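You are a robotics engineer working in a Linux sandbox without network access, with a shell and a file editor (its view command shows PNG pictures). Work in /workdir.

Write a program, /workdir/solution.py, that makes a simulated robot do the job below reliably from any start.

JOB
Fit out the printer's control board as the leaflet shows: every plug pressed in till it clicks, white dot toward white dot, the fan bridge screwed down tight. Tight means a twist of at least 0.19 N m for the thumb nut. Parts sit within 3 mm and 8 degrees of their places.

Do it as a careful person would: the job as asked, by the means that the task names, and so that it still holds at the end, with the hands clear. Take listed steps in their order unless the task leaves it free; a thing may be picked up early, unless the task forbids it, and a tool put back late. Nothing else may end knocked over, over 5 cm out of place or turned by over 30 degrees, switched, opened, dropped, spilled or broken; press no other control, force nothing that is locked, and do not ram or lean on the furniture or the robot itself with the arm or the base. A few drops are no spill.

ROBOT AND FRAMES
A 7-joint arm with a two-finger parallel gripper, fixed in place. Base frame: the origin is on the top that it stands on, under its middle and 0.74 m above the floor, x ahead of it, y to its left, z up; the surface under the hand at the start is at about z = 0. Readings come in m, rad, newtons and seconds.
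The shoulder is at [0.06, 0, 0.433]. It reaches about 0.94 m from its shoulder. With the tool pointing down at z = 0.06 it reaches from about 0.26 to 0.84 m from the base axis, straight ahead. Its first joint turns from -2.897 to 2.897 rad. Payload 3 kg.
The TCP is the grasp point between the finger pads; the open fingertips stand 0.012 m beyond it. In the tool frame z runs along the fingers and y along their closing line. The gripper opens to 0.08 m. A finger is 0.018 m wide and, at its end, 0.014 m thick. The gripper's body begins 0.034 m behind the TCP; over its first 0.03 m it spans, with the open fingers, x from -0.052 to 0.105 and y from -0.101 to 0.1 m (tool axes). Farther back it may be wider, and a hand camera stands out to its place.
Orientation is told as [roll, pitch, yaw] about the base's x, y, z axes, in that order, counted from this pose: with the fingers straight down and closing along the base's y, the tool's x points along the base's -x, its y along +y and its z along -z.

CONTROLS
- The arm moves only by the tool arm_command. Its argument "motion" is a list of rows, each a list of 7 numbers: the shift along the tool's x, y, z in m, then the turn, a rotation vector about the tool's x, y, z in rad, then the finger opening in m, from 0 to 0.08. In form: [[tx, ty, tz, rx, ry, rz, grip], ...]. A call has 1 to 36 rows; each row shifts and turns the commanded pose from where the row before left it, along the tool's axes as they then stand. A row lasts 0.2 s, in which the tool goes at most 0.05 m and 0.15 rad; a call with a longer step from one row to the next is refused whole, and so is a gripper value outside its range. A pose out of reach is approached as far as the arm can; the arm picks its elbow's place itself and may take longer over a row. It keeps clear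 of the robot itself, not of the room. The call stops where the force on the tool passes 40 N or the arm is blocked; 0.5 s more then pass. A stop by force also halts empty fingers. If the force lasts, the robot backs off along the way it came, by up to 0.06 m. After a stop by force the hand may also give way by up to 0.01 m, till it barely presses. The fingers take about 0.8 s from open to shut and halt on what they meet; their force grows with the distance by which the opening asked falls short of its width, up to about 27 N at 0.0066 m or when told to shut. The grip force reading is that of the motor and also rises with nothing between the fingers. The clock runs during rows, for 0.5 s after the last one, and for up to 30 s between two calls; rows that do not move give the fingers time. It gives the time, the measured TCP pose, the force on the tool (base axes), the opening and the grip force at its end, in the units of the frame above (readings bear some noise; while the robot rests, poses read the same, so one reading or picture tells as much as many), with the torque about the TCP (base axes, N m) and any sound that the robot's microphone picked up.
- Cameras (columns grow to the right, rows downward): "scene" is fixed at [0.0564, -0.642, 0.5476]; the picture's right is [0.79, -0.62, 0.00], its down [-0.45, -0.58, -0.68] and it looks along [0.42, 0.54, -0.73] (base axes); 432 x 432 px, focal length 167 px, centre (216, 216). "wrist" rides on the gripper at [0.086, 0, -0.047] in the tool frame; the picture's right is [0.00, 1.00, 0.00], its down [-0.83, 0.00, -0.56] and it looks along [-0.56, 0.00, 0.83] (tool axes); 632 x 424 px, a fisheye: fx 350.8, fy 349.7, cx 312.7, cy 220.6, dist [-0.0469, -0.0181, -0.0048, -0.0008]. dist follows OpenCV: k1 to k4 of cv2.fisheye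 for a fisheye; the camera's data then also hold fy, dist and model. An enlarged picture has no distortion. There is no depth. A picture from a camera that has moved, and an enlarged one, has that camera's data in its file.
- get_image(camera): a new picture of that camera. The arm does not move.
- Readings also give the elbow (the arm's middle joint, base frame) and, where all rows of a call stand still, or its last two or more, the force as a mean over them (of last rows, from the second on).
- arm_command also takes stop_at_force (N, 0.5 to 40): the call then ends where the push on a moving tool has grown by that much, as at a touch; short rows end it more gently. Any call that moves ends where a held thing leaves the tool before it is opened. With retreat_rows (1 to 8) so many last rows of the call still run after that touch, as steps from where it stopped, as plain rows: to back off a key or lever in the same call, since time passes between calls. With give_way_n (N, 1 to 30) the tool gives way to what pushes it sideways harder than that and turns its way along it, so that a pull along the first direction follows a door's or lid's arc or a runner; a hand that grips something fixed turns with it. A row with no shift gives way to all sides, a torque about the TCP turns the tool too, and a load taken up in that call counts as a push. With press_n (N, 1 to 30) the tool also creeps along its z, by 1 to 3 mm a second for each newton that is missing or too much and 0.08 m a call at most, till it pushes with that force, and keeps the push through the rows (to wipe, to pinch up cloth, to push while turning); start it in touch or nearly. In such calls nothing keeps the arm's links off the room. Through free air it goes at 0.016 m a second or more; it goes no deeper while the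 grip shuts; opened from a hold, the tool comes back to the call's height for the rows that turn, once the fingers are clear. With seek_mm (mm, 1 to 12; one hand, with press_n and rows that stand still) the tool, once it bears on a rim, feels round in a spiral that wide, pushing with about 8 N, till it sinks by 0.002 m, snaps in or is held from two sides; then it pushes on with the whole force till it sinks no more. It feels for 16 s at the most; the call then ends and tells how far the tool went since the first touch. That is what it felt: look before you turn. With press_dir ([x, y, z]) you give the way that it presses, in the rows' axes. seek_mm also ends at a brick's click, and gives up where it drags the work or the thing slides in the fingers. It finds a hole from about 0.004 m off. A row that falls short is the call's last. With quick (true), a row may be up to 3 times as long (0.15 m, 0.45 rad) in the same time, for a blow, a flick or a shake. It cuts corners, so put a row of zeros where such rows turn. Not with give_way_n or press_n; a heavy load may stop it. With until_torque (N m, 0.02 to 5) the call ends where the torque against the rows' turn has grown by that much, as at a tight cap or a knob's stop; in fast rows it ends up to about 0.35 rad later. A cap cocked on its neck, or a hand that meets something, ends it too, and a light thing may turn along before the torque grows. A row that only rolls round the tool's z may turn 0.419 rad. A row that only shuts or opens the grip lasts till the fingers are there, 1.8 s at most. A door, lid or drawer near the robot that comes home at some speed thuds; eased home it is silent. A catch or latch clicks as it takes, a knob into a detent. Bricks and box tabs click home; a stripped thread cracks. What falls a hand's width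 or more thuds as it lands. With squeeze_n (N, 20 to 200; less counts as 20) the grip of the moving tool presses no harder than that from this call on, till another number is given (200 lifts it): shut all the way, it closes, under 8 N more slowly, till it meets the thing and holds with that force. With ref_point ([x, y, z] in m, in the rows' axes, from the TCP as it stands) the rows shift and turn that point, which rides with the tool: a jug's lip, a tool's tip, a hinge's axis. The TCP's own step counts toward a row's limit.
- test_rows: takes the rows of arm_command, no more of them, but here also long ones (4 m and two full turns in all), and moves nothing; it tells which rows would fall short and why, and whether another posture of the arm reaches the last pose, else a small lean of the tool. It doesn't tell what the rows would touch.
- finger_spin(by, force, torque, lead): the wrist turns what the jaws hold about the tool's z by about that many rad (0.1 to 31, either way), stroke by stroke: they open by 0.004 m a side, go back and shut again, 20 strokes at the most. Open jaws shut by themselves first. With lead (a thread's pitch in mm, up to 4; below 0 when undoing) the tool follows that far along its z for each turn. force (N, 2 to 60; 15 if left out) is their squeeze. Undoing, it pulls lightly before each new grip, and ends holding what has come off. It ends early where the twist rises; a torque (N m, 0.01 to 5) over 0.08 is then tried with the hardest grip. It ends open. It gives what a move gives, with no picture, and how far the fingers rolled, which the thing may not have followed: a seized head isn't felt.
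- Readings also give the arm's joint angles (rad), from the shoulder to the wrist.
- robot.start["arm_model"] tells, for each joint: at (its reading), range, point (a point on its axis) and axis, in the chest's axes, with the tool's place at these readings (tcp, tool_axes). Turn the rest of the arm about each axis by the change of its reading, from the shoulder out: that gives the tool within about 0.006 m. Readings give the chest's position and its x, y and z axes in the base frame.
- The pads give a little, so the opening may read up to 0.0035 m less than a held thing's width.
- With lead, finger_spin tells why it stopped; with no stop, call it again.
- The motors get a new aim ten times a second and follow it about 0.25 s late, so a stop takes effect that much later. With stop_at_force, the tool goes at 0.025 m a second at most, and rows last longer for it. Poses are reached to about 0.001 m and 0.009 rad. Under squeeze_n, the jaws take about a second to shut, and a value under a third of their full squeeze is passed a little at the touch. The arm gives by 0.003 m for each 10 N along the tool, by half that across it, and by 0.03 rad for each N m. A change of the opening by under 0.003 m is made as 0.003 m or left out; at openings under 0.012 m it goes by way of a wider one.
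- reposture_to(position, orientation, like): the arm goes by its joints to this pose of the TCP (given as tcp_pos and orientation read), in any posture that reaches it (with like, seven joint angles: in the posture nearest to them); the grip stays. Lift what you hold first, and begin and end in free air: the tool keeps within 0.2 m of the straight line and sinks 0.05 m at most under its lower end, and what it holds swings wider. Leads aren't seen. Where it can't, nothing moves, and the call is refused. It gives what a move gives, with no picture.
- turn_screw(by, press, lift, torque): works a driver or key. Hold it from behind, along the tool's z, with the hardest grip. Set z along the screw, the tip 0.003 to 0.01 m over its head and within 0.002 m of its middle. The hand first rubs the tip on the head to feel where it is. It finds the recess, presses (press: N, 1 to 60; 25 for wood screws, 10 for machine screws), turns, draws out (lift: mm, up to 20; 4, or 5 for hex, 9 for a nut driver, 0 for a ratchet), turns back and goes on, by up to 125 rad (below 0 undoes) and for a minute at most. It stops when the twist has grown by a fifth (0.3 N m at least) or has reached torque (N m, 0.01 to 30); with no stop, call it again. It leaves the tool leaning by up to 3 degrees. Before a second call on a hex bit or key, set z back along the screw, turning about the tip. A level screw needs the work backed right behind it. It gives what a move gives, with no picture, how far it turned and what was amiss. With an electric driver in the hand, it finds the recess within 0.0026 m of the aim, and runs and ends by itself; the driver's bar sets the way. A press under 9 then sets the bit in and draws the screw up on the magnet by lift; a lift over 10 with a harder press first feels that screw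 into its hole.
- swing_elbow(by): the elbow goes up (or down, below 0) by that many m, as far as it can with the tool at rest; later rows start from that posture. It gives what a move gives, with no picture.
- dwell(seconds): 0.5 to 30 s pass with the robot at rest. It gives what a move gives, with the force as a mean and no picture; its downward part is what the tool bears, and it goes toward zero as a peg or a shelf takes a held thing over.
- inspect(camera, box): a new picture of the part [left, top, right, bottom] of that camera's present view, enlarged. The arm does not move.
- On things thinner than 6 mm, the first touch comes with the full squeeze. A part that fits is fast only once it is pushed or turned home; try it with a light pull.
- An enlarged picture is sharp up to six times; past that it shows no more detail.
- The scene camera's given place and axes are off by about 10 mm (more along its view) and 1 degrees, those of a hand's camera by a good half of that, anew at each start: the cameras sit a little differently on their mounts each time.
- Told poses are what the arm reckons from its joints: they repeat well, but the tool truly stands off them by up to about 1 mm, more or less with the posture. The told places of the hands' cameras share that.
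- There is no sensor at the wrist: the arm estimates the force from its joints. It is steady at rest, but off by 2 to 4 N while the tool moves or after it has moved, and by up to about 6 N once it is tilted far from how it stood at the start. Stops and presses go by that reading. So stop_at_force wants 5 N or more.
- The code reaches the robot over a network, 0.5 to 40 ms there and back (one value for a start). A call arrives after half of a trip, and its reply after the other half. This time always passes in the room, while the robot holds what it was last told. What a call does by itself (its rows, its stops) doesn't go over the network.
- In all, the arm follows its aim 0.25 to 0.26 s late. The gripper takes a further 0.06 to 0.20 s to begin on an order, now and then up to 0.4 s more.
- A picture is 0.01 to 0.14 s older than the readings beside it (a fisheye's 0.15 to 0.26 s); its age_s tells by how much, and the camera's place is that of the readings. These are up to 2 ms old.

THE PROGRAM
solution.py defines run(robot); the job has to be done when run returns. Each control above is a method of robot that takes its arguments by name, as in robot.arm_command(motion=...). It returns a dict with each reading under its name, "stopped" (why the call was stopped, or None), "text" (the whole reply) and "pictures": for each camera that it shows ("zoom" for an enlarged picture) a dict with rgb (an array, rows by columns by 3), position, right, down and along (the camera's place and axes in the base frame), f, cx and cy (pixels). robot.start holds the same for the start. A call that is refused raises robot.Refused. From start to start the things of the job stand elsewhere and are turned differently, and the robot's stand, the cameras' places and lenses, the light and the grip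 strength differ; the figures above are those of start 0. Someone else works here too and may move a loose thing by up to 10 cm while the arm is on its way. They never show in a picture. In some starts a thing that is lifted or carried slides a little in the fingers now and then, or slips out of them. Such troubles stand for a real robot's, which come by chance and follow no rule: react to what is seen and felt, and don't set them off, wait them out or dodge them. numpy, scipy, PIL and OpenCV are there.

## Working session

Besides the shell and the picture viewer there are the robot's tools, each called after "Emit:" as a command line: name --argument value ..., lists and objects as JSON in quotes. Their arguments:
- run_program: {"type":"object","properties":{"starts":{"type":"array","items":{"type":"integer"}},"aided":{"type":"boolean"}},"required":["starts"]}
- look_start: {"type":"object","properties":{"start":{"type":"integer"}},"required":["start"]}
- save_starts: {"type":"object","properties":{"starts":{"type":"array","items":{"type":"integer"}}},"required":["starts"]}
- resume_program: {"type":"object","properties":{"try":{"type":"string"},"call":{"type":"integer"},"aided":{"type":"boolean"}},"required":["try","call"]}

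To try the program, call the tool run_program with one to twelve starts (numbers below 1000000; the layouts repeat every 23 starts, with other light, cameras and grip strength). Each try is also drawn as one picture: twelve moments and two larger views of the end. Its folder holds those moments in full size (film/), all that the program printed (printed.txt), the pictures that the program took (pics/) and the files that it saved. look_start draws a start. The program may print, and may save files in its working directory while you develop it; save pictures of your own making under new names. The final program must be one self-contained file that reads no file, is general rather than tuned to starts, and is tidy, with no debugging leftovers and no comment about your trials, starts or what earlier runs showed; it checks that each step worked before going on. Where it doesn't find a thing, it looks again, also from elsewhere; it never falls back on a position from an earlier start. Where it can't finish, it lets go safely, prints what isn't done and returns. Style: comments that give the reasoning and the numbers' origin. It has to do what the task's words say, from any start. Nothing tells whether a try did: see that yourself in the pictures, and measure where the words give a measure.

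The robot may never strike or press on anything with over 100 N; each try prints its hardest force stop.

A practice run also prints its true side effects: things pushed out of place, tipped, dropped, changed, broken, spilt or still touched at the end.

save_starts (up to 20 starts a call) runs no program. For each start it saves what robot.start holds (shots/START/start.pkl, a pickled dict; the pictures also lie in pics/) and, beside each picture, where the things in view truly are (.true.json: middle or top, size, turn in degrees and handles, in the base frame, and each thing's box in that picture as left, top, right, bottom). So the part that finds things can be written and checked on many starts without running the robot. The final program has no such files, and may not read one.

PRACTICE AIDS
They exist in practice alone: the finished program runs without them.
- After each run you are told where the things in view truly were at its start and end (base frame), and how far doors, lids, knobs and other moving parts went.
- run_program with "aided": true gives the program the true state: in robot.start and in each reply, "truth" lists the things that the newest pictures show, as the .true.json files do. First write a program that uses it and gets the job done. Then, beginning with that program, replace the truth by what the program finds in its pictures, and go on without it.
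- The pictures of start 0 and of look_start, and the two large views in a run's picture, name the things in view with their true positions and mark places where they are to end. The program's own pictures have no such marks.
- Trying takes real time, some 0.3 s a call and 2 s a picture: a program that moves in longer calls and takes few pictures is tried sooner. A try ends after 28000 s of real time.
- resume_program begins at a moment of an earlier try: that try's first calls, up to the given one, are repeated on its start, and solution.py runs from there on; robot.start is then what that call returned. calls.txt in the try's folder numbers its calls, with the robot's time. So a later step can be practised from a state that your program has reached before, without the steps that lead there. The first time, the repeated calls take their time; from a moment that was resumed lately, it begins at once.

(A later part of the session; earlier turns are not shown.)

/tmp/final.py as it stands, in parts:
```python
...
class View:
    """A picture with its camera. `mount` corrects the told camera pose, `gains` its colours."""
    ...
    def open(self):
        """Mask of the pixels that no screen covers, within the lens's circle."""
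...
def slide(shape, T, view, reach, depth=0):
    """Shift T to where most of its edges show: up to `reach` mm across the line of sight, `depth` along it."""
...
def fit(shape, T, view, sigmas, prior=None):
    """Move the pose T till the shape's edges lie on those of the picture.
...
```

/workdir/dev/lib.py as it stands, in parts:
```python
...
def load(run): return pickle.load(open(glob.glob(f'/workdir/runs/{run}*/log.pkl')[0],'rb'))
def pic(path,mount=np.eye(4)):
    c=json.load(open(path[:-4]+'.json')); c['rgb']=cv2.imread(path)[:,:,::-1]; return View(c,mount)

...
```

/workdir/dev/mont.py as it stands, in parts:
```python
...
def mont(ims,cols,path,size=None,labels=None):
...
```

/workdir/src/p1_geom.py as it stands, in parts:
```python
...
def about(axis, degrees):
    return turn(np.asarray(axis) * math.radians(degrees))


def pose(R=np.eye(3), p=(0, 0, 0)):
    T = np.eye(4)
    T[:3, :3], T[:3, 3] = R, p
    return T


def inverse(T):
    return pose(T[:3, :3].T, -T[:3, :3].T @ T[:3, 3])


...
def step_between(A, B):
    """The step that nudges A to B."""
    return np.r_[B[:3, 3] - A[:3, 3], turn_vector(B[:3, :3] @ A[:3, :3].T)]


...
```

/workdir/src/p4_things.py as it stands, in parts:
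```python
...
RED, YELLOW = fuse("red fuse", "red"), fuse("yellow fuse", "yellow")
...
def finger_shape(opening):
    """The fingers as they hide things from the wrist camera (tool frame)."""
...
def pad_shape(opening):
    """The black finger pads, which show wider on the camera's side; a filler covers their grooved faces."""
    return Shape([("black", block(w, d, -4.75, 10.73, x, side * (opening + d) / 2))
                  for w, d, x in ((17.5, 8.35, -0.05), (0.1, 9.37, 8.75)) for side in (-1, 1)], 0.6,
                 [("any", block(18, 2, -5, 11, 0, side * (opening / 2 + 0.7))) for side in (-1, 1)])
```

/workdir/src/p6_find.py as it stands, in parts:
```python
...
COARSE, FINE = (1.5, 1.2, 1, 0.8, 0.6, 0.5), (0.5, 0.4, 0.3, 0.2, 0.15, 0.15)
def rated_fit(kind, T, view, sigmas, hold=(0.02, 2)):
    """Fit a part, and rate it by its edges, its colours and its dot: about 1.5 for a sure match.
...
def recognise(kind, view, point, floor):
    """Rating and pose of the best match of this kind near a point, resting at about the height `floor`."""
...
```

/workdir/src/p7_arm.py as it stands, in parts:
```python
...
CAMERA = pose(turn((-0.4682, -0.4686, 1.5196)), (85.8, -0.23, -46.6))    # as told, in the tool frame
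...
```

Emit:
run_program --starts '[100,101,102,103,104,105,106,107,108,109,110,111]'

```text
start 100: the program ran to its end; ended at 1704 s after 1052 calls; force stops 0; side effects: none; picture: runs/037_start100/film.png
truly, at the start (base frame, m): fan bridge middle [0.394, -0.485, 0.007], turned 141.0 degrees; white spacer middle [0.368, 0.008, 0.017], turned -55.0 degrees; white spacer middle [0.832, -0.349, 0.017], turned 90.0 degrees; blue motor driver middle [0.51, -0.041, 0.008], turned 118.0 degrees; blue motor driver middle [0.274, -0.216, 0.008], turned -105.0 degrees; blue motor driver middle [0.39, 0.092, 0.008], turned -148.0 degrees; blue motor driver middle [0.473, 0.006, 0.008], turned -35.0 degrees; gold motor driver middle [0.15, -0.137, 0.008], turned -134.0 degrees; green terminal plug middle [0.498, -0.351, 0.008], turned 138.0 degrees; green terminal plug middle [0.679, -0.237, 0.008], turned 55.0 degrees; green terminal plug middle [0.692, -0.174, 0.008], turned -116.0 degrees; red fuse middle [0.598, -0.147, 0.003], turned 77.0 degrees; yellow fuse middle [0.381, -0.288, 0.003], turned 28.0 degrees; orange relay middle [0.253, -0.268, 0.009], turned 157.0 degrees; wireless module middle [0.667, -0.437, 0.026], turned -42.0 degrees; teal firmware stick middle [0.602, -0.473, 0.027], turned -42.0 degrees
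truly, at the end (base frame, m): fan bridge middle [0.485, -0.152, 0.052], turned 135.0 degrees; white spacer middle [0.553, -0.22, 0.028], turned -62.0 degrees; blue motor driver middle [0.507, -0.175, 0.023], turned -45.0 degrees; green terminal plug middle [0.366, -0.14, 0.022], turned -45.0 degrees; green terminal plug middle [0.385, -0.158, 0.022], turned -45.0 degrees; green terminal plug middle [0.403, -0.177, 0.022], turned -45.0 degrees; red fuse middle [0.423, -0.197, 0.021], turned -45.0 degrees; yellow fuse middle [0.438, -0.212, 0.021], turned -44.0 degrees; orange relay middle [0.458, -0.232, 0.023], turned -47.0 degrees; wireless module middle [0.479, -0.253, 0.031], turned -45.0 degrees; teal firmware stick middle [0.497, -0.271, 0.033], turned 135.0 degrees; thumb nut middle [0.552, -0.22, 0.056], turned -176.0 degrees; plug holder middle [0.591, -0.417, 0.006], turned -42.0 degrees; leaflet middle [0.653, 0.066, 0.133], turned -43.0 degrees; driver holder middle [0.255, -0.014, 0.006], turned -45.0 degrees

start 101: the program ran to its end; ended at 1378 s after 840 calls; force stops 0; side effects: none; picture: runs/037_start101/film.png
truly, at the start (base frame, m): fan bridge middle [0.527, -0.087, 0.007], turned -79.0 degrees; white spacer middle [0.294, 0.252, 0.017], turned 60.0 degrees; white spacer middle [0.631, -0.029, 0.017], turned 163.0 degrees; blue motor driver middle [0.369, -0.027, 0.008], turned 53.0 degrees; blue motor driver middle [0.375, 0.287, 0.008], turned 87.0 degrees; blue motor driver middle [0.41, 0.041, 0.008], turned 143.0 degrees; blue motor driver middle [0.366, 0.093, 0.011], turned 148.0 degrees; gold motor driver middle [0.269, 0.203, 0.008], turned -59.0 degrees; green terminal plug middle [0.662, 0.262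, 0.008], turned 25.0 degrees; green terminal plug middle [0.622, 0.134, 0.012], turned 180.0 degrees; green terminal plug middle [0.642, 0.088, 0.008], turned -126.0 degrees; red fuse middle [0.426, -0.01, 0.003], turned -46.0 degrees; yellow fuse middle [0.803, -0.048, 0.003], turned -69.0 degrees; orange relay middle [0.248, 0.021, 0.015], turned -84.0 degrees; wireless module middle [0.849, 0.157, 0.026], turned -5.0 degrees; teal firmware stick middle [0.818, 0.089, 0.027], turned -5.0 degrees
truly, at the end (base frame, m): fan bridge middle [0.5, 0.185, 0.052], turned 0.0 degrees; white spacer middle [0.596, 0.185, 0.028], turned -174.0 degrees; green terminal plug middle [0.46, 0.11, 0.022], turned 1.0 degrees; green terminal plug middle [0.408, 0.11, 0.022], turned 1.0 degrees; green terminal plug middle [0.434, 0.11, 0.022], turned 1.0 degrees; red fuse middle [0.488, 0.11, 0.021], turned 0.0 degrees; yellow fuse middle [0.51, 0.11, 0.021], turned 0.0 degrees; orange relay middle [0.538, 0.11, 0.023], turned 0.0 degrees; wireless module middle [0.569, 0.11, 0.031], turned 0.0 degrees; teal firmware stick middle [0.595, 0.11, 0.032], turned -180.0 degrees; thumb nut middle [0.596, 0.185, 0.056], turned 54.0 degrees; leaflet middle [0.571, 0.427, 0.133], turned -6.0 degrees; plug holder middle [0.776, 0.128, 0.006], turned -5.0 degrees; driver holder middle [0.228, 0.086, 0.006], turned -3.0 degrees

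start 102: the program ran to its end; ended at 406 s after 270 calls; force stops 0; side effects: none; picture: runs/037_start102/film.png
truly, at the start (base frame, m): fan bridge middle [0.067, -0.435, 0.007], turned -90.0 degrees; white spacer middle [0.29, -0.7, 0.017], turned 156.0 degrees; blue motor driver middle [0.391, -0.295, 0.008], turned -98.0 degrees; blue motor driver middle [0.158, -0.303, 0.008], turned 148.0 degrees; blue motor driver middle [0.297, -0.478, 0.011], turned -51.0 degrees; blue motor driver middle [0.174, -0.025, 0.008], turned 46.0 degrees; green terminal plug middle [0.066, -0.649, 0.008], turned 174.0 degrees; green terminal plug middle [0.285, -0.613, 0.008], turned -165.0 degrees; green terminal plug middle [-0.105, -0.638, 0.008], turned 43.0 degrees; red fuse middle [0.204, -0.65, 0.009], turned -95.0 degrees; yellow fuse middle [0.12, -0.484, 0.007], turned 178.0 degrees; wireless module middle [0.157, -0.78, 0.026], turned -101.0 degrees; teal firmware stick middle [0.093, -0.742, 0.027], turned -101.0 degrees; thumb nut middle [0.297, -0.371, 0.007], turned -12.0 degrees; thumb nut middle [-0.02, -0.518, 0.007], turned 36.0 degrees; leaflet middle [0.473, -0.567, 0.133], turned -80.0 degrees
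truly, at the end (base frame, m): fan bridge middle [0.067, -0.435, 0.007], turned -90.0 degrees; white spacer middle [0.29, -0.7, 0.017], turned 156.0 degrees; blue motor driver middle [0.235, -0.418, 0.023], turned -90.0 degrees; blue motor driver middle [0.042, -0.136, 0.008], turned 69.0 degrees; blue motor driver middle [0.235, -0.386, 0.023], turned -90.0 degrees; blue motor driver middle [0.235, -0.45, 0.023], turned -90.0 degrees; gold motor driver middle [-0.014, -0.331, 0.008], turned 63.0 degrees; green terminal plug middle [0.066, -0.649, 0.008], turned 174.0 degrees; green terminal plug middle [0.285, -0.613, 0.008], turned -165.0 degrees; green terminal plug middle [-0.105, -0.638, 0.008], turned 43.0 degrees; orange relay middle [0.056, -0.222, 0.009], turned -59.0 degrees; wireless module middle [0.157, -0.78, 0.026], turned -101.0 degrees; teal firmware stick middle [0.093, -0.742, 0.027], turned -101.0 degrees; thumb nut middle [0.297, -0.371, 0.007], turned -12.0 degrees; thumb nut middle [-0.02, -0.518, 0.007], turned 36.0 degrees; driver holder middle [0.17, -0.19, 0.006], turned -90.0 degrees
Not finished, as there is no way to take the blue driver. Not fitted: blue driver, gold driver, green plug, green plug, green plug, red fuse, yellow fuse, relay, wireless module, firmware stick, spacer, spacer, fan bridge, thumb nut, thumb nut

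start 103: the program ran to its end; ended at 1372 s after 827 calls; force stops 0; side effects: none; picture: runs/037_start103/film.png
truly, at the start (base frame, m): fan bridge middle [0.384, -0.385, 0.007], turned 123.0 degrees; white spacer middle [0.357, -0.189, 0.017], turned -88.0 degrees; white spacer middle [0.515, -0.376, 0.017], turned 102.0 degrees; blue motor driver middle [0.32, -0.103, 0.013], turned -46.0 degrees; blue motor driver middle [0.478, 0.109, 0.008], turned 166.0 degrees; blue motor driver middle [0.345, 0.148, 0.008], turned -154.0 degrees; blue motor driver middle [0.468, 0.017, 0.008], turned 104.0 degrees; gold motor driver middle [0.457, -0.276, 0.008], turned 36.0 degrees; green terminal plug middle [0.567, -0.369, 0.008], turned 131.0 degrees; green terminal plug middle [0.662, -0.224, 0.012], turned -167.0 degrees; green terminal plug middle [0.735, -0.314, 0.008], turned -121.0 degrees; red fuse middle [0.537, -0.503, 0.003], turned -18.0 degrees; yellow fuse middle [0.781, -0.334, 0.003], turned 38.0 degrees; orange relay middle [0.651, -0.158, 0.011], turned 69.0 degrees; wireless module middle [0.78, -0.45, 0.026], turned -42.0 degrees; teal firmware stick middle [0.714, -0.485, 0.027], turned -42.0 degrees
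truly, at the end (base frame, m): fan bridge middle [0.555, -0.152, 0.052], turned 135.0 degrees; blue motor driver middle [0.555, -0.152, 0.023], turned -45.0 degrees; blue motor driver middle [0.578, -0.175, 0.023], turned -45.0 degrees; gold motor driver middle [0.6, -0.197, 0.023], turned -45.0 degrees; green terminal plug middle [0.455, -0.158, 0.022], turned -45.0 degrees; green terminal plug middle [0.437, -0.14, 0.022], turned -44.0 degrees; green terminal plug middle [0.474, -0.177, 0.022], turned -45.0 degrees; red fuse middle [0.494, -0.197, 0.021], turned -45.0 degrees; yellow fuse middle [0.509, -0.212, 0.021], turned -45.0 degrees; orange relay middle [0.529, -0.232, 0.023], turned -45.0 degrees; wireless module middle [0.55, -0.253, 0.031], turned -46.0 degrees; teal firmware stick middle [0.569, -0.272, 0.032], turned 135.0 degrees; thumb nut middle [0.487, -0.084, 0.056], turned -119.0 degrees; thumb nut middle [0.623, -0.22, 0.056], turned -10.0 degrees; leaflet middle [0.781, -0.012, 0.133], turned -46.0 degrees; plug holder middle [0.704, -0.429, 0.006], turned -43.0 degrees

start 104: the program ran to its end; ended at 1494 s after 910 calls; force stops 0; side effects: none; picture: runs/037_start104/film.png
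truly, at the start (base frame, m): fan bridge middle [0.598, 0.378, 0.007], turned 75.0 degrees; white spacer middle [0.725, 0.091, 0.017], turned 126.0 degrees; white spacer middle [0.502, 0.295, 0.017], turned 122.0 degrees; blue motor driver middle [0.828, 0.039, 0.008], turned 103.0 degrees; blue motor driver middle [0.739, 0.206, 0.015], turned -148.0 degrees; blue motor driver middle [0.691, 0.373, 0.008], turned 92.0 degrees; blue motor driver middle [0.778, 0.062, 0.008], turned -36.0 degrees; gold motor driver middle [0.683, 0.254, 0.008], turned -127.0 degrees; green terminal plug middle [0.359, 0.379, 0.008], turned 148.0 degrees; green terminal plug middle [0.339, 0.087, 0.014], turned 108.0 degrees; green terminal plug middle [0.431, 0.074, 0.012], turned 38.0 degrees; red fuse middle [0.255, 0.346, 0.003], turned -72.0 degrees; yellow fuse middle [0.398, 0.442, 0.003], turned 96.0 degrees; orange relay middle [0.715, 0.305, 0.009], turned 31.0 degrees; wireless module middle [0.221, 0.101, 0.026], turned 176.0 degrees; teal firmware stick middle [0.251, 0.169, 0.027], turned 176.0 degrees
truly, at the end (base frame, m): fan bridge middle [0.55, 0.115, 0.052], turned 0.0 degrees; white spacer middle [0.454, 0.115, 0.028], turned 79.0 degrees; blue motor driver middle [0.518, 0.115, 0.023], turned -180.0 degrees; green terminal plug middle [0.59, 0.19, 0.022], turned 180.0 degrees; green terminal plug middle [0.616, 0.19, 0.022], turned 179.0 degrees; green terminal plug middle [0.642, 0.19, 0.022], turned 180.0 degrees; red fuse middle [0.562, 0.19, 0.021], turned 180.0 degrees; yellow fuse middle [0.54, 0.19, 0.021], turned 180.0 degrees; orange relay middle [0.512, 0.19, 0.023], turned -180.0 degrees; wireless module middle [0.482, 0.19, 0.031], turned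 180.0 degrees; teal firmware stick middle [0.457, 0.19, 0.032], turned 0.0 degrees; thumb nut middle [0.454, 0.115, 0.056], turned -47.0 degrees; plug holder middle [0.293, 0.131, 0.006], turned 177.0 degrees; leaflet middle [0.515, -0.124, 0.133], turned 171.0 degrees; driver holder middle [0.818, 0.186, 0.006], turned 179.0 degrees

start 105: the program ran to its end; ended at 1394 s after 877 calls; force stops 15, the hardest at 193 N; side effects: none; picture: runs/037_start105/film.png
truly, at the start (base frame, m): fan bridge middle [0.472, 0.235, 0.007], turned -135.0 degrees; white spacer middle [0.485, 0.335, 0.017], turned 26.0 degrees; white spacer middle [0.569, 0.367, 0.017], turned -10.0 degrees; blue motor driver middle [0.675, 0.226, 0.011], turned 73.0 degrees; blue motor driver middle [0.835, 0.221, 0.008], turned -134.0 degrees; blue motor driver middle [0.778, 0.296, 0.012], turned -28.0 degrees; blue motor driver middle [0.444, 0.363, 0.008], turned 78.0 degrees; gold motor driver middle [0.543, 0.451, 0.008], turned 61.0 degrees; green terminal plug middle [0.322, 0.131, 0.008], turned -173.0 degrees; green terminal plug middle [0.363, 0.227, 0.008], turned 76.0 degrees; green terminal plug middle [0.288, 0.297, 0.008], turned -108.0 degrees; red fuse middle [0.435, 0.095, 0.007], turned -128.0 degrees; yellow fuse middle [0.377, -0.107, 0.009], turned -66.0 degrees; orange relay middle [0.647, 0.262, 0.009], turned -47.0 degrees; wireless module middle [0.338, -0.133, 0.026], turned -115.0 degrees; teal firmware stick middle [0.286, -0.081, 0.027], turned -115.0 degrees
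truly, at the end (base frame, m): fan bridge middle [0.591, 0.117, 0.052], turned -135.0 degrees; white spacer middle [0.523, 0.049, 0.028], turned -11.0 degrees; green terminal plug middle [0.584, 0.216, 0.022], turned -134.0 degrees; green terminal plug middle [0.602, 0.235, 0.022], turned -135.0 degrees; green terminal plug middle [0.566, 0.198, 0.022], turned -136.0 degrees; red fuse middle [0.546, 0.178, 0.021], turned -135.0 degrees; yellow fuse middle [0.53, 0.163, 0.021], turned -136.0 degrees; orange relay middle [0.511, 0.143, 0.023], turned -135.0 degrees; wireless module middle [0.49, 0.122, 0.031], turned -135.0 degrees; teal firmware stick middle [0.471, 0.103, 0.032], turned 45.0 degrees; thumb nut middle [0.523, 0.049, 0.057], turned 44.0 degrees; leaflet middle [0.672, -0.07, 0.133], turned -139.0 degrees; plug holder middle [0.337, -0.055, 0.006], turned -115.0 degrees; driver holder middle [0.728, 0.346, 0.006], turned -135.0 degrees

start 106: the program ran to its end; ended at 824 s after 556 calls; force stops 0; side effects: none; picture: runs/037_start106/film.png
truly, at the start (base frame, m): fan bridge middle [0.292, 0.169, 0.007], turned 26.0 degrees; white spacer middle [0.67, 0.105, 0.017], turned -138.0 degrees; white spacer middle [0.223, -0.273, 0.017], turned 42.0 degrees; blue motor driver middle [0.716, 0.125, 0.008], turned -80.0 degrees; blue motor driver middle [0.84, 0.154, 0.008], turned -139.0 degrees; blue motor driver middle [0.632, 0.323, 0.014], turned -14.0 degrees; blue motor driver middle [0.528, 0.24, 0.008], turned -91.0 degrees; gold motor driver middle [0.398, 0.354, 0.008], turned -92.0 degrees; green terminal plug middle [0.265, -0.062, 0.014], turned -146.0 degrees; green terminal plug middle [0.164, 0.041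, 0.008], turned -67.0 degrees; green terminal plug middle [0.324, 0.064, 0.008], turned 109.0 degrees; red fuse middle [0.442, -0.049, 0.007], turned -137.0 degrees; yellow fuse middle [0.345, -0.246, 0.003], turned 134.0 degrees; orange relay middle [0.454, 0.226, 0.009], turned 21.0 degrees; wireless module middle [0.265, -0.166, 0.026], turned -135.0 degrees; teal firmware stick middle [0.233, -0.099, 0.027], turned -135.0 degrees
truly, at the end (base frame, m): fan bridge middle [0.292, 0.169, 0.007], turned 26.0 degrees; green terminal plug middle [0.164, 0.041, 0.008], turned -67.0 degrees; orange relay middle [0.454, 0.226, 0.009], turned 21.0 degrees; thumb nut middle [0.5, 0.315, 0.007], turned -83.0 degrees; thumb nut middle [0.199, 0.216, 0.007], turned 172.0 degrees; plug holder middle [0.29, -0.092, 0.006], turned -135.0 degrees
Not finished, as the arm fell short. Not fitted: green plug, red fuse, yellow fuse, relay, wireless module, firmware stick, spacer, spacer, fan bridge, thumb nut, thumb nut

start 107: the program ran to its end; ended at 1511 s after 921 calls; force stops 0; side effects: none; picture: runs/037_start107/film.png
truly, at the start (base frame, m): fan bridge middle [0.472, 0.233, 0.007], turned -135.0 degrees; white spacer middle [0.662, 0.436, 0.017], turned 154.0 degrees; white spacer middle [0.197, 0.206, 0.017], turned -29.0 degrees; blue motor driver middle [0.754, 0.188, 0.008], turned 143.0 degrees; blue motor driver middle [0.606, 0.344, 0.013], turned 146.0 degrees; blue motor driver middle [0.407, 0.253, 0.008], turned 160.0 degrees; blue motor driver middle [0.857, 0.166, 0.008], turned -37.0 degrees; gold motor driver middle [0.725, 0.257, 0.011], turned -36.0 degrees; green terminal plug middle [0.348, -0.227, 0.008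], turned -25.0 degrees; green terminal plug middle [0.424, -0.118, 0.008], turned 162.0 degrees; green terminal plug middle [0.475, -0.033, 0.008], turned 64.0 degrees; red fuse middle [0.429, 0.112, 0.007], turned 40.0 degrees; yellow fuse middle [0.428, 0.308, 0.003], turned -130.0 degrees; orange relay middle [0.57, 0.39, 0.009], turned -113.0 degrees; wireless module middle [0.331, -0.075, 0.026], turned -129.0 degrees; teal firmware stick middle [0.292, -0.012, 0.027], turned -129.0 degrees
truly, at the end (base frame, m): fan bridge middle [0.591, 0.117, 0.052], turned -135.0 degrees; white spacer middle [0.523, 0.048, 0.028], turned -156.0 degrees; green terminal plug middle [0.566, 0.198, 0.022], turned -135.0 degrees; green terminal plug middle [0.584, 0.216, 0.023], turned -135.0 degrees; green terminal plug middle [0.602, 0.235, 0.022], turned -135.0 degrees; red fuse middle [0.546, 0.178, 0.021], turned -135.0 degrees; yellow fuse middle [0.53, 0.163, 0.021], turned -135.0 degrees; orange relay middle [0.511, 0.143, 0.023], turned -135.0 degrees; wireless module middle [0.489, 0.122, 0.031], turned -135.0 degrees; teal firmware stick middle [0.471, 0.104, 0.032], turned 45.0 degrees; thumb nut middle [0.523, 0.049, 0.056], turned -88.0 degrees; leaflet middle [0.671, -0.109, 0.133], turned -147.0 degrees; plug holder middle [0.347, 0.002, 0.006], turned -129.0 degrees; driver holder middle [0.711, 0.352, 0.006], turned -133.0 degrees

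start 108: the program ran to its end; ended at 1657 s after 1028 calls; force stops 3, the hardest at 56 N; side effects: none; picture: runs/037_start108/film.png
truly, at the start (base frame, m): fan bridge middle [0.426, 0.192, 0.007], turned -132.0 degrees; white spacer middle [0.52, 0.344, 0.017], turned -34.0 degrees; white spacer middle [0.302, 0.021, 0.017], turned 132.0 degrees; blue motor driver middle [0.431, 0.397, 0.008], turned 128.0 degrees; blue motor driver middle [0.661, 0.282, 0.014], turned 121.0 degrees; blue motor driver middle [0.556, 0.281, 0.012], turned -152.0 degrees; blue motor driver middle [0.617, 0.216, 0.01], turned -144.0 degrees; gold motor driver middle [0.373, 0.269, 0.008], turned 154.0 degrees; green terminal plug middle [0.263, 0.134, 0.008], turned 39.0 degrees; green terminal plug middle [0.198, 0.019, 0.008], turned 99.0 degrees; green terminal plug middle [0.4, -0.06, 0.014], turned 79.0 degrees; red fuse middle [0.251, 0.062, 0.003], turned 173.0 degrees; yellow fuse middle [0.332, -0.149, 0.009], turned -62.0 degrees; orange relay middle [0.341, 0.303, 0.009], turned -73.0 degrees; wireless module middle [0.311, -0.199, 0.026], turned -135.0 degrees; teal firmware stick middle [0.279, -0.133, 0.027], turned -135.0 degrees
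truly, at the end (base frame, m): fan bridge middle [0.52, 0.046, 0.052], turned -135.0 degrees; white spacer middle [0.452, -0.022, 0.028], turned -124.0 degrees; green terminal plug middle [0.513, 0.146, 0.022], turned -135.0 degrees; green terminal plug middle [0.495, 0.127, 0.022], turned -135.0 degrees; green terminal plug middle [0.532, 0.164, 0.023], turned -135.0 degrees; red fuse middle [0.475, 0.108, 0.021], turned -135.0 degrees; yellow fuse middle [0.46, 0.092, 0.021], turned -135.0 degrees; orange relay middle [0.44, 0.072, 0.023], turned -135.0 degrees; wireless module middle [0.419, 0.051, 0.031], turned -135.0 degrees; teal firmware stick middle [0.4, 0.032, 0.032], turned 45.0 degrees; thumb nut middle [0.452, -0.022, 0.056], turned 43.0 degrees; plug holder middle [0.335, -0.125, 0.006], turned -135.0 degrees; leaflet middle [0.605, -0.207, 0.133], turned -143.0 degrees; driver holder middle [0.654, 0.326, 0.006], turned -135.0 degrees

start 109: the program ran to its end; ended at 1437 s after 886 calls; force stops 0; side effects: none; picture: runs/037_start109/film.png
truly, at the start (base frame, m): fan bridge middle [0.522, 0.283, 0.007], turned -135.0 degrees; white spacer middle [0.417, 0.402, 0.017], turned -154.0 degrees; white spacer middle [0.558, 0.087, 0.017], turned -151.0 degrees; blue motor driver middle [0.511, 0.49, 0.008], turned 106.0 degrees; blue motor driver middle [0.646, 0.417, 0.008], turned 162.0 degrees; blue motor driver middle [0.559, 0.507, 0.008], turned 134.0 degrees; blue motor driver middle [0.47, 0.343, 0.008], turned 121.0 degrees; gold motor driver middle [0.828, 0.256, 0.008], turned -104.0 degrees; green terminal plug middle [0.442, 0.372, 0.008], turned -60.0 degrees; green terminal plug middle [0.674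, 0.093, 0.008], turned -23.0 degrees; green terminal plug middle [0.401, 0.078, 0.014], turned -145.0 degrees; red fuse middle [0.575, -0.002, 0.003], turned -148.0 degrees; yellow fuse middle [0.268, -0.06, 0.003], turned 30.0 degrees; orange relay middle [0.799, 0.296, 0.009], turned -145.0 degrees; wireless module middle [0.347, 0.009, 0.026], turned -146.0 degrees; teal firmware stick middle [0.329, 0.081, 0.027], turned -146.0 degrees
truly, at the end (base frame, m): fan bridge middle [0.661, 0.187, 0.052], turned -135.0 degrees; white spacer middle [0.593, 0.12, 0.028], turned 126.0 degrees; green terminal plug middle [0.655, 0.287, 0.022], turned -134.0 degrees; green terminal plug middle [0.673, 0.306, 0.022], turned -134.0 degrees; green terminal plug middle [0.636, 0.269, 0.022], turned -134.0 degrees; red fuse middle [0.617, 0.249, 0.021], turned -135.0 degrees; yellow fuse middle [0.601, 0.233, 0.021], turned -135.0 degrees; orange relay middle [0.581, 0.214, 0.023], turned -135.0 degrees; wireless module middle [0.56, 0.192, 0.031], turned -136.0 degrees; teal firmware stick middle [0.542, 0.174, 0.032], turned 45.0 degrees; thumb nut middle [0.593, 0.12, 0.056], turned -118.0 degrees; leaflet middle [0.814, 0.024, 0.133], turned -143.0 degrees; plug holder middle [0.386, 0.077, 0.006], turned -146.0 degrees; driver holder middle [0.799, 0.417, 0.006], turned -135.0 degrees

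start 110: the program ran to its end; ended at 1478 s after 925 calls; force stops 0; side effects: none; picture: runs/037_start110/film.png
truly, at the start (base frame, m): fan bridge middle [0.621, 0.168, 0.007], turned 2.0 degrees; white spacer middle [0.659, 0.095, 0.017], turned -68.0 degrees; white spacer middle [0.668, 0.398, 0.017], turned -173.0 degrees; blue motor driver middle [0.298, 0.337, 0.011], turned 105.0 degrees; blue motor driver middle [0.281, 0.268, 0.014], turned -173.0 degrees; blue motor driver middle [0.177, 0.411, 0.008], turned -169.0 degrees; blue motor driver middle [0.412, 0.121, 0.008], turned 25.0 degrees; gold motor driver middle [0.329, 0.074, 0.008], turned -75.0 degrees; green terminal plug middle [0.87, 0.182, 0.008], turned -36.0 degrees; green terminal plug middle [0.771, 0.144, 0.008], turned 178.0 degrees; red fuse middle [0.73, 0.286, 0.009], turned -156.0 degrees; yellow fuse middle [0.648, 0.28, 0.003], turned 146.0 degrees; orange relay middle [0.612, 0.392, 0.012], turned 90.0 degrees; wireless module middle [0.844, 0.314, 0.026], turned 0.0 degrees; teal firmware stick middle [0.82, 0.244, 0.027], turned 0.0 degrees; thumb nut middle [0.131, 0.451, 0.007], turned 61.0 degrees
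truly, at the end (base frame, m): fan bridge middle [0.501, 0.335, 0.052], turned 0.0 degrees; blue motor driver middle [0.436, 0.335, 0.023], turned 0.0 degrees; blue motor driver middle [0.468, 0.335, 0.023], turned 0.0 degrees; blue motor driver middle [0.5, 0.335, 0.023], turned 0.0 degrees; green terminal plug middle [0.434, 0.26, 0.022], turned 1.0 degrees; green terminal plug middle [0.408, 0.26, 0.023], turned 1.0 degrees; green terminal plug middle [0.46, 0.26, 0.022], turned -1.0 degrees; red fuse middle [0.488, 0.26, 0.021], turned 1.0 degrees; yellow fuse middle [0.51, 0.26, 0.021], turned 0.0 degrees; orange relay middle [0.538, 0.26, 0.023], turned 0.0 degrees; wireless module middle [0.568, 0.26, 0.031], turned 0.0 degrees; teal firmware stick middle [0.594, 0.26, 0.032], turned 1.0 degrees; thumb nut middle [0.596, 0.335, 0.056], turned 62.0 degrees; thumb nut middle [0.404, 0.335, 0.056], turned -57.0 degrees; leaflet middle [0.447, 0.525, 0.133], turned -1.0 degrees; plug holder middle [0.775, 0.279, 0.006], turned 0.0 degrees

start 111: the program ran to its end; ended at 1475 s after 907 calls; force stops 0; side effects: none; picture: runs/037_start111/film.png
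truly, at the start (base frame, m): fan bridge middle [0.512, 0.019, 0.007], turned 0.0 degrees; white spacer middle [0.688, -0.028, 0.017], turned -4.0 degrees; white spacer middle [0.476, -0.09, 0.017], turned -59.0 degrees; blue motor driver middle [0.444, 0.25, 0.012], turned 168.0 degrees; blue motor driver middle [0.528, -0.061, 0.008], turned -26.0 degrees; blue motor driver middle [0.302, -0.026, 0.008], turned -144.0 degrees; blue motor driver middle [0.18, 0.085, 0.018], turned 0.0 degrees; gold motor driver middle [0.407, 0.288, 0.008], turned 178.0 degrees; green terminal plug middle [0.364, 0.081, 0.01], turned -163.0 degrees; green terminal plug middle [0.612, -0.1, 0.008], turned 178.0 degrees; green terminal plug middle [0.554, 0.071, 0.012], turned 176.0 degrees; yellow fuse middle [0.83, 0.23, 0.003], turned -51.0 degrees; orange relay middle [0.336, -0.071, 0.009], turned 0.0 degrees; wireless module middle [0.815, 0.15, 0.026], turned -3.0 degrees; teal firmware stick middle [0.786, 0.081, 0.027], turned -3.0 degrees; thumb nut middle [0.398, -0.083, 0.007], turned -78.0 degrees
truly, at the end (base frame, m): fan bridge middle [0.5, 0.185, 0.052], turned 0.0 degrees; blue motor driver middle [0.436, 0.185, 0.023], turned 0.0 degrees; blue motor driver middle [0.5, 0.185, 0.023], turned 0.0 degrees; blue motor driver middle [0.468, 0.185, 0.023], turned 0.0 degrees; green terminal plug middle [0.408, 0.11, 0.022], turned 0.0 degrees; green terminal plug middle [0.46, 0.11, 0.022], turned 1.0 degrees; green terminal plug middle [0.434, 0.11, 0.022], turned -1.0 degrees; red fuse middle [0.488, 0.11, 0.021], turned 0.0 degrees; yellow fuse middle [0.51, 0.11, 0.022], turned 1.0 degrees; orange relay middle [0.538, 0.11, 0.023], turned 0.0 degrees; wireless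 module middle [0.569, 0.11, 0.031], turned 0.0 degrees; teal firmware stick middle [0.594, 0.11, 0.032], turned 0.0 degrees; thumb nut middle [0.404, 0.185, 0.056], turned -34.0 degrees; thumb nut middle [0.596, 0.185, 0.056], turned -40.0 degrees; plug holder middle [0.743, 0.118, 0.006], turned -3.0 degrees; leaflet middle [0.446, 0.431, 0.133], turned 4.0 degrees
```

```bash
cd /workdir; ls runs/037_start105 runs/037_start105/film; ls runs/037_start105/pics | wc -l; ls runs/037_start105/pics | tail -5; cat runs/037_start105/printed.txt; grep -v -E "s (arm_command|reposture_to|inspect|get_image)$" runs/037_start105/calls.txt | cut -c1-150 | head -70
```

```text
runs/037_start105:
calls.txt
film
film.png
pics
printed.txt
solution.py

runs/037_start105/film:
00_0s.png
01_49s.png
02_96s.png
03_135s.png
04_213s.png
05_331s.png
06_509s.png
07_662s.png
08_817s.png
09_955s.png
10_1174s.png
11_1394s.png
328
901_zoom.png
904_zoom.json
904_zoom.png
906_zoom.json
906_zoom.png
```

```bash
cd /workdir; awk '{printf "%s:%s:%s ", $1,$2,substr($4,1,1)}' runs/037_start105/calls.txt | tr ' ' '\n' | tail -135 | tr '\n' ' '; echo; ls runs/037_start105/pics/*.png | sed 's/.*\///; s/_zoom.png/z/; s/_wrist.png/w/' | tr '\n' ' '; cat runs/037_start105/pics/906_zoom.json; cat dev/mont.py
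```

```text
743:1055.1:r 744:1056.2:r 745:1057.3:r 746:1057.3:i 747:1058.1:a 748:1058.9:a 749:1058.9:i 750:1060.0:a 751:1060.0:i 752:1067.2:a 753:1068.6:a 754:1069.9:a 755:1071.2:a 756:1073.4:r 757:1073.4:i 758:1074.8:a 759:1078.6:a 760:1080.0:a 761:1081.7:a 762:1082.7:r 763:1083.6:r 764:1084.7:r 765:1084.7:i 766:1085.5:a 767:1086.2:a 768:1086.2:i 769:1087.3:a 770:1087.3:i 771:1090.2:a 772:1091.6:a 773:1092.5:a 774:1093.8:a 775:1095.1:r 776:1096.9:r 777:1097.0:i 778:1098.6:a 779:1102.3:a 780:1103.4:a 781:1105.2:a 782:1106.1:r 783:1107.8:r 784:1108.8:r 785:1110.6:r 786:1110.6:i 787:1111.4:a 788:1112.1:a 789:1112.1:i 790:1113.1:a 791:1113.1:i 792:1114.7:a 793:1115.8:a 794:1116.9:a 795:1118.0:a 796:1119.2:a 797:1120.1:a 798:1120.8:a 799:1121.5:a 800:1122.9:r 801:1124.3:r 802:1126.0:a 803:1127.4:a 804:1136.5:a 805:1145.9:a 806:1155.1:a 807:1164.1:a 808:1174.0:a 809:1183.5:a 810:1193.0:a 811:1202.0:a 812:1211.3:a 813:1220.6:a 814:1229.7:a 815:1232.0:a 816:1232.9:a 817:1233.8:a 818:1234.8:a 819:1235.9:a 820:1236.9:r 821:1237.6:a 822:1240.7:a 823:1241.4:a 824:1243.1:a 825:1244.6:r 826:1246.1:r 827:1246.1:i 828:1248.3:r 829:1248.3:i 830:1250.3:a 831:1254.0:a 832:1255.0:a 833:1256.8:a 834:1258.2:r 835:1259.5:r 836:1260.7:r 837:1262.0:r 838:1262.1:i 839:1262.9:a 840:1263.6:a 841:1263.6:i 842:1264.8:a 843:1264.8:i 844:1266.2:a 845:1267.3:a 846:1268.4:a 847:1269.5:a 848:1270.7:a 849:1271.6:a 850:1272.3:a 851:1273.0:a 852:1275.0:r 853:1276.8:a 854:1278.1:a 855:1287.2:a 856:1296.7:a 857:1306.2:a 858:1315.5:a 859:1324.7:a 860:1334.0:a 861:1343.2:a 862:1352.2:a 863:1361.2:a 864:1370.3:a 865:1379.8:a 866:1381.9:a 867:1382.9:a 868:1383.8:a 869:1384.8:a 870:1385.9:a 871:1386.8:r 872:1387.6:a 873:1390.4:a 874:1391.7:a 875:1392.4:a 876:1393.1:a 877:1394.2:r 
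000_scene.png 000w 003w 004z 009z 012z 015z 019z 020z 024w 025z 026z 027z 028z 029z 030z 031z 033z 034z 035z 036z 037z 038z 039z 043w 044z 045z 046z 047z 048z 049z 050z 054z 065z 076z 087z 091z 093z 101z 106z 110w 111z 114z 128z 137z 146z 155z 167z 170z 172z 181z 187z 199z 208z 216z 225z 235z 238z 240z 249z 254z 263z 280w 281z 283z 286z 294z 302z 313z 316z 318z 327z 331z 339z 347z 358z 361z 363z 372z 378z 387z 395z 404z 407z 409z 417z 421z 431z 439z 448z 451z 453z 461z 468z 475z 484z 492z 495z 497z 506z 511z 516z 523z 526z 528z 538z 541z 544z 553z 562z 578z 581z 583z 623w 624z 625z 628z 637z 640z 642z 651z 655z 665z 674z 682z 685z 687z 695z 698z 707z 710z 712z 720z 728z 733z 742z 745z 747z 755z 759z 762z 764z 774z 777z 779z 788z 791z 794z 805z 809z 811z 817z 825z 828z 830z 837z 846z 849z 851z 890z 892z 901z 904z 906z {"position": [0.462, -0.0135, 0.1214], "right": [-0.7112, 0.703, -0.0046], "down": [0.5723, 0.5829, 0.5768], "along": [0.4081, 0.4076, -0.8169], "f": 805.6, "cx": 313.3, "cy": 35.8, "age_s": 0.214}import cv2,numpy as np
def mont(ims,cols,path,size=None,labels=None):
    out=[]
    for i,im in enumerate(ims):
        if im.ndim==2: im=np.dstack([im]*3)
        im=np.ascontiguousarray(im[:,:,::-1])
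        if size: im=cv2.resize(im,size if isinstance(size,tuple) else (size,size),interpolation=cv2.INTER_AREA)
        im=im.copy()
        cv2.putText(im,str(labels[i] if labels else i),(3,14),0,0.45,(0,255,255),1,cv2.LINE_AA)
        out.append(im)
    while len(out)%cols: out.append(out[0]*0)
    cv2.imwrite(path,np.vstack([np.hstack(out[i:i+cols]) for i in range(0,len(out),cols)]))
```

View /workdir/runs/037_start105/film.png

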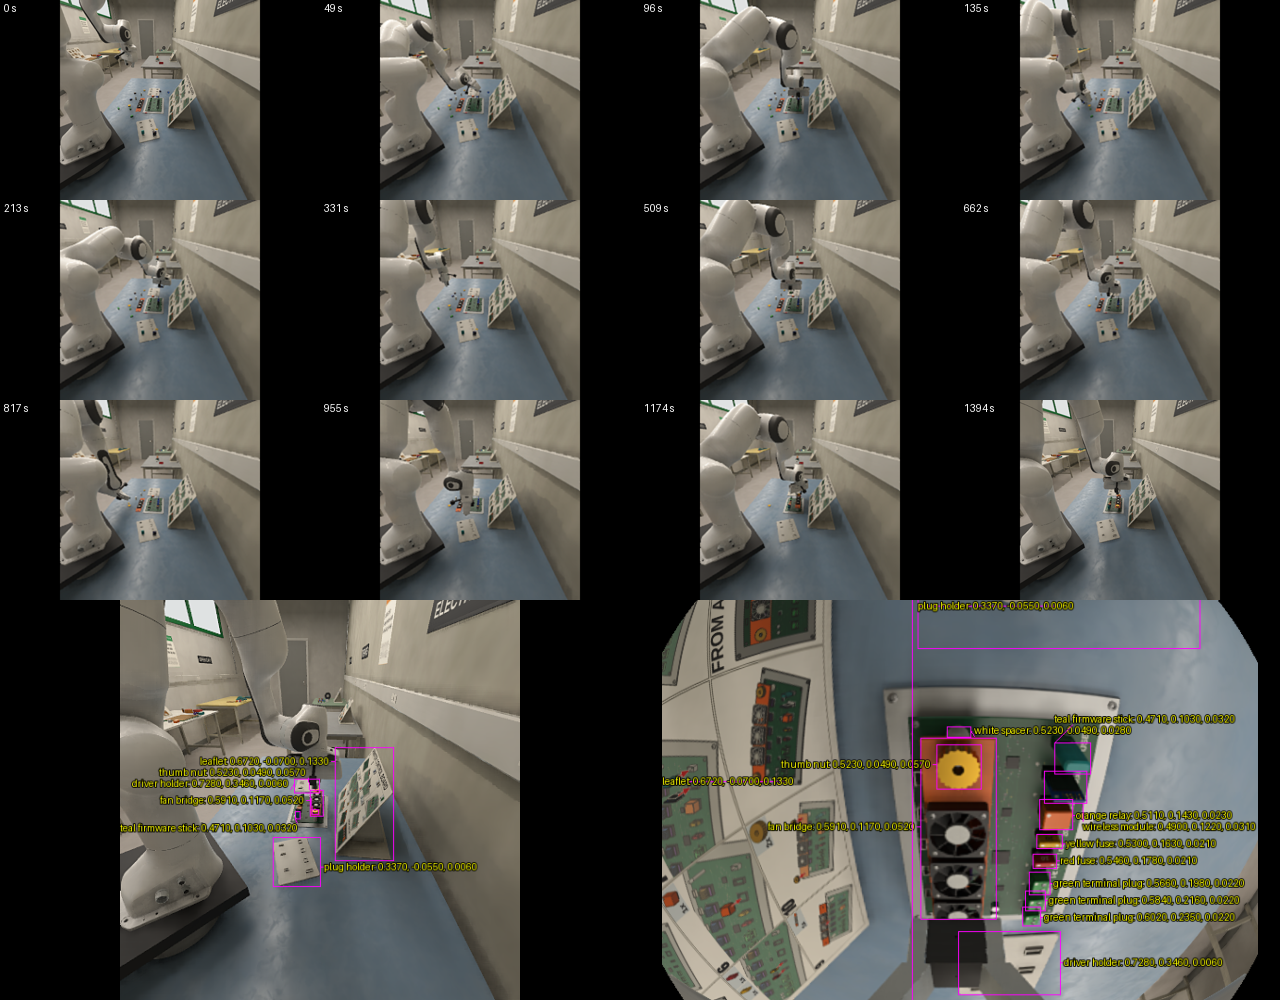

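```bash
cd /workdir; cat > dev/fp.py <<'E'
"""fp.py RUNDIR picnums... -> pics/a.jpg ; prints the call number of each picture"""
import sys,glob,cv2,json
from mont import mont
d='/workdir/runs/'+sys.argv[1]; P=sorted([p for p in glob.glob(d+'/pics/*.png') if '/000_' not in p],key=lambda p:int(p.split('/')[-1].split('_')[0]))
C=[l.split() for l in open(d+'/calls.txt') if l.split()[-1] in('inspect','get_image')]
S=[(p,c) for p,c in zip(P,C) if str(int(p.split('/')[-1].split('_')[0])) in sys.argv[2:]]
for p,c in S: j=json.load(open(p[:-4]+'.json')); print(p.split('/')[-1],'call',c[0],c[1],j['position'],j['along'])
mont([cv2.imread(p)[:,:,::-1] for p,_ in S],4,'/workdir/pics/a.jpg',320,[p.split('/')[-1][:4]+' c'+c[0] for p,c in S])
E
python dev/fp.py 037_start105 544 553 562 578 581 583 623 625; awk '$1>=535&&$1<=605{printf "%s:%s:%s ", $1,$2,substr($4,1,1)}' runs/037_start105/calls.txt
```

```text
544_zoom.png call 492 717.2 [0.3166, -0.0496, 0.1298] [0.3909, -0.3752, -0.8405]
553_zoom.png call 501 730.8 [0.4688, -0.2365, 0.1283] [-0.5527, -0.0998, -0.8273]
562_zoom.png call 509 744.0 [0.3829, -0.2435, 0.1786] [-0.0485, 0.2891, -0.9561]
578_zoom.png call 525 765.1 [0.454, 0.0844, 0.0737] [0.6735, 0.6807, -0.2882]
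581_zoom.png call 528 768.9 [0.4542, 0.0853, 0.0264] [0.6751, 0.6794, -0.2876]
583_zoom.png call 530 769.9 [0.4535, 0.086, 0.0203] [0.6807, 0.6735, -0.2881]
623_wrist.png call 569 813.3 [0.5669, 0.1396, 0.3399] [-0.0039, 0.0046, -1.0]
625_zoom.png call 571 813.9 [0.5669, 0.14, 0.3396] [-0.0051, 0.0036, -1.0]
535:775.2:a 536:776.0:a 537:776.8:a 538:777.8:a 539:778.4:a 540:779.0:a 541:779.8:a 542:780.7:a 543:781.4:a 544:782.3:a 545:782.9:a 546:784.0:a 547:784.5:a 548:785.2:a 549:786.4:a 550:787.2:a 551:787.8:a 552:788.8:a 553:789.5:a 554:790.3:a 555:790.9:a 556:791.5:a 557:793.2:a 558:794.9:r 559:796.6:r 560:798.3:r 561:799.0:a 562:804.5:a 563:805.6:a 564:806.7:a 565:808.2:a 566:809.4:a 567:811.4:r 568:813.2:r 569:813.3:g 570:813.5:i 571:813.9:i 572:816.8:r 573:816.9:i 574:818.4:a 575:822.3:a 576:823.4:a 577:825.1:a 578:827.4:r 579:829.5:r 580:831.8:r 581:834.0:r 582:834.0:i 583:834.8:a 584:837.5:a 585:837.6:i 586:838.6:a 587:838.6:i 588:840.7:a 589:842.0:a 590:844.1:a 591:845.9:a 592:847.7:a 593:848.9:a 594:850.8:r 595:852.7:r 596:852.8:i 597:854.4:a 598:856.0:r 599:857.6:r 600:857.6:i 601:859.9:a 602:863.6:a 603:864.5:a 604:866.2:a 605:867.7:r 
```

View /workdir/pics/a.jpg

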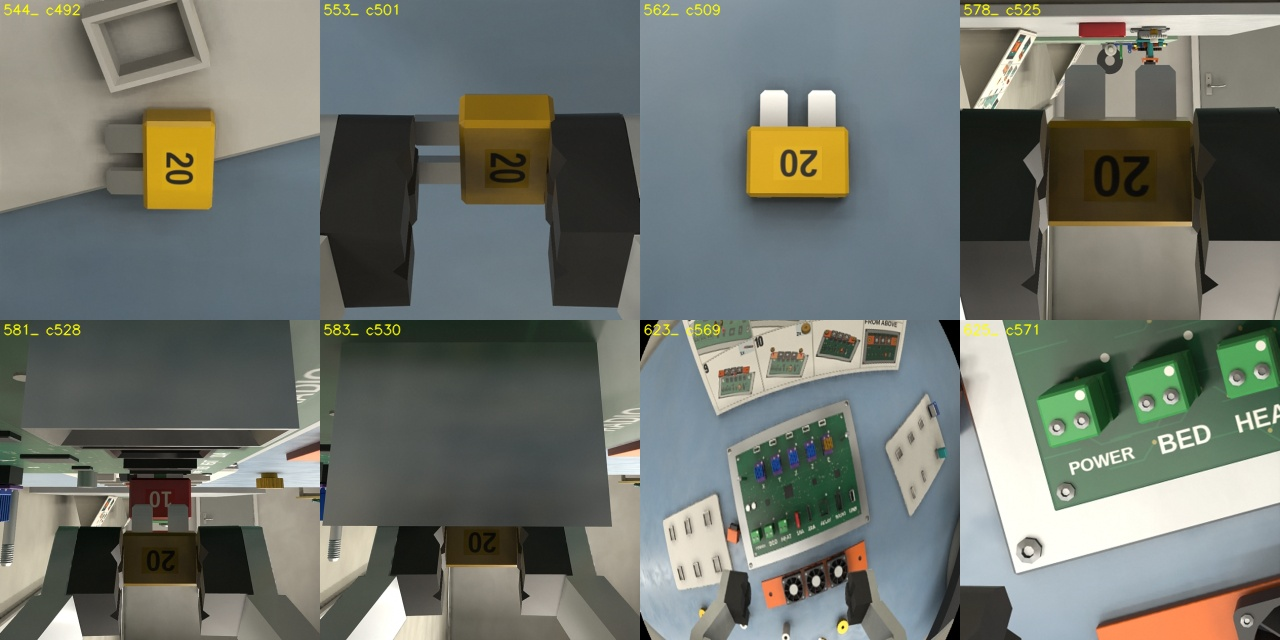

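```bash
cd /workdir/dev; cat > t_105.py <<'E'
from lib import *
D='/workdir/runs/037_start105/pics/'; g=pic(D+'000_wrist.png').gains
def V(n):
    c=json.load(open(D+f'{n}_zoom.json')); c['rgb']=cv2.imread(D+f'{n}_zoom.png')[:,:,::-1]; v=View(c,np.eye(4),g); tool=v.T@inverse(CAMERA); return v,tool
v,tool=V(578); pads=pad_shape(18.6)
P,s=fit(pads,slide(pads,tool,v,8,8),v,COARSE+FINE,(tool,np.diag([0,0,0,1e6,1e6,1e6]))); off=inverse(tool)@P; print(s,off[:3,3])
v.screens=[(finger_shape(18),P)]
r,T=recognise(YELLOW,v,P[:3,3]+8*P[:3,2],P[2,3]-18); H=inverse(P)@T; print(r,H)
for n in (581,583):
    v,tool=V(n); tool=tool@off; v.screens=[(finger_shape(18),tool)]
    for a in (0,-12,12,-25,25,-45,45):
        guess=slide(YELLOW.shape,tool@pose(about(Y,a))@H,v,8 if a else 3); r,T=rated_fit(YELLOW,guess,v,COARSE+FINE,(.02,200))
        print(n,a,round(r-abs(a)/300,2),step_between(H,inverse(tool)@T)*[1,1,1,57,57,57])
E
python t_105.py; cd ..; for s in 102 106 108; do echo; echo $s; ls runs/037_start$s/pics/*.png | sed 's/.*\///; s/_zoom.png//; s/_wrist.png/w/' | sort -n | tail -n +35 | tr '\n' ' '; done
```

```text
0.4223814244636172 [ 1.85 -0.01 13.55]
0.0 [[  0.65   0.49  -0.58 109.41]
 [  0.58  -0.81  -0.04   0.1 ]
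 [ -0.49  -0.31  -0.81 -65.98]
 [  0.     0.     0.     1.  ]]
581 0 0.0 [ 0. -0. -0.  0. -0.  0.]
581 -12 -0.04 [ 11.33  -0.    24.19  -0.   -11.94   0.  ]
581 12 -0.04 [-16.11  -0.   -21.31   0.    11.94  -0.  ]
581 -25 -0.08 [ 17.63  -0.    52.42   0.   -24.87   0.  ]
581 25 -0.08 [-38.13  -0.   -40.06   0.    24.87   0.  ]
581 -45 -0.15 [ 14.61   0.    96.69   0.   -44.77   0.  ]
581 45 -0.15 [-78.7   -0.   -58.04   0.    44.77  -0.  ]
583 0 0.0 [ 0. -0. -0. -0. -0. -0.]
583 -12 -0.04 [ 11.33  -0.    24.19   0.   -11.94   0.  ]
583 12 -0.04 [-16.11  -0.   -21.31   0.    11.94  -0.  ]
583 -25 -0.08 [ 17.63   0.    52.42   0.   -24.87  -0.  ]
583 25 -0.08 [-38.13  -0.   -40.06   0.    24.87  -0.  ]
583 -45 -0.15 [ 14.61   0.    96.69   0.   -44.77   0.  ]
583 45 -0.15 [-78.7   -0.   -58.04   0.    44.77  -0.  ]

102
056 057 060 073 084 094 104 115 118 120 129 132 136 148w 149 154 156 158 167 176 185 195 204 208 210 217 227 248 257 266 275 278 280 288 293 297w 301 304w 307 
106
052 056 060 063 076 087 098 108 119 122 124 134 138 149 159 167 176 186 190 192 199 204 207 215 224 232 241 253 256 258 267 271 282 290 298 307 318 322 324 332 341 345 353 362 373 376 378 386 390 400 408 417 420 422 430 435 446 455 463 466 468 477 482 485w 497w 508w 520w 531w 543w 554w 566w 577w 589w 
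108
064 067 075 085 094 104 115w 116 120 128 137 147 150 152 161 166 175 184 193 196 199 207 213 221 230 240 243 245 254 258 266 275 285 289 291 299 303 312 321 331 335 337 345 351 363 372 379 382 384 393 397 406 415 423 432 440 443 445 454 458 463 475 483 493 501 509 512 514 523 527 537 546 555 558 560 569 578 581 595w 596 598 606 614 629 638w 639 640 642 650 658 668 671 673 682 690 694 703 711 719 722 724 732 735 744 747 749 760w 762w 763 766 773 781 790 793 795 804 813 817 825 828 830 838 842 845 847 857 860 862 869 878w 879 880 881 882 883 884 885 886 887 889 900w 901 907 918 926 929 931 942 945 947 955 963 966 968 975 983 986 988 1025 1027 1036 1046 1057 1060 1062 
```

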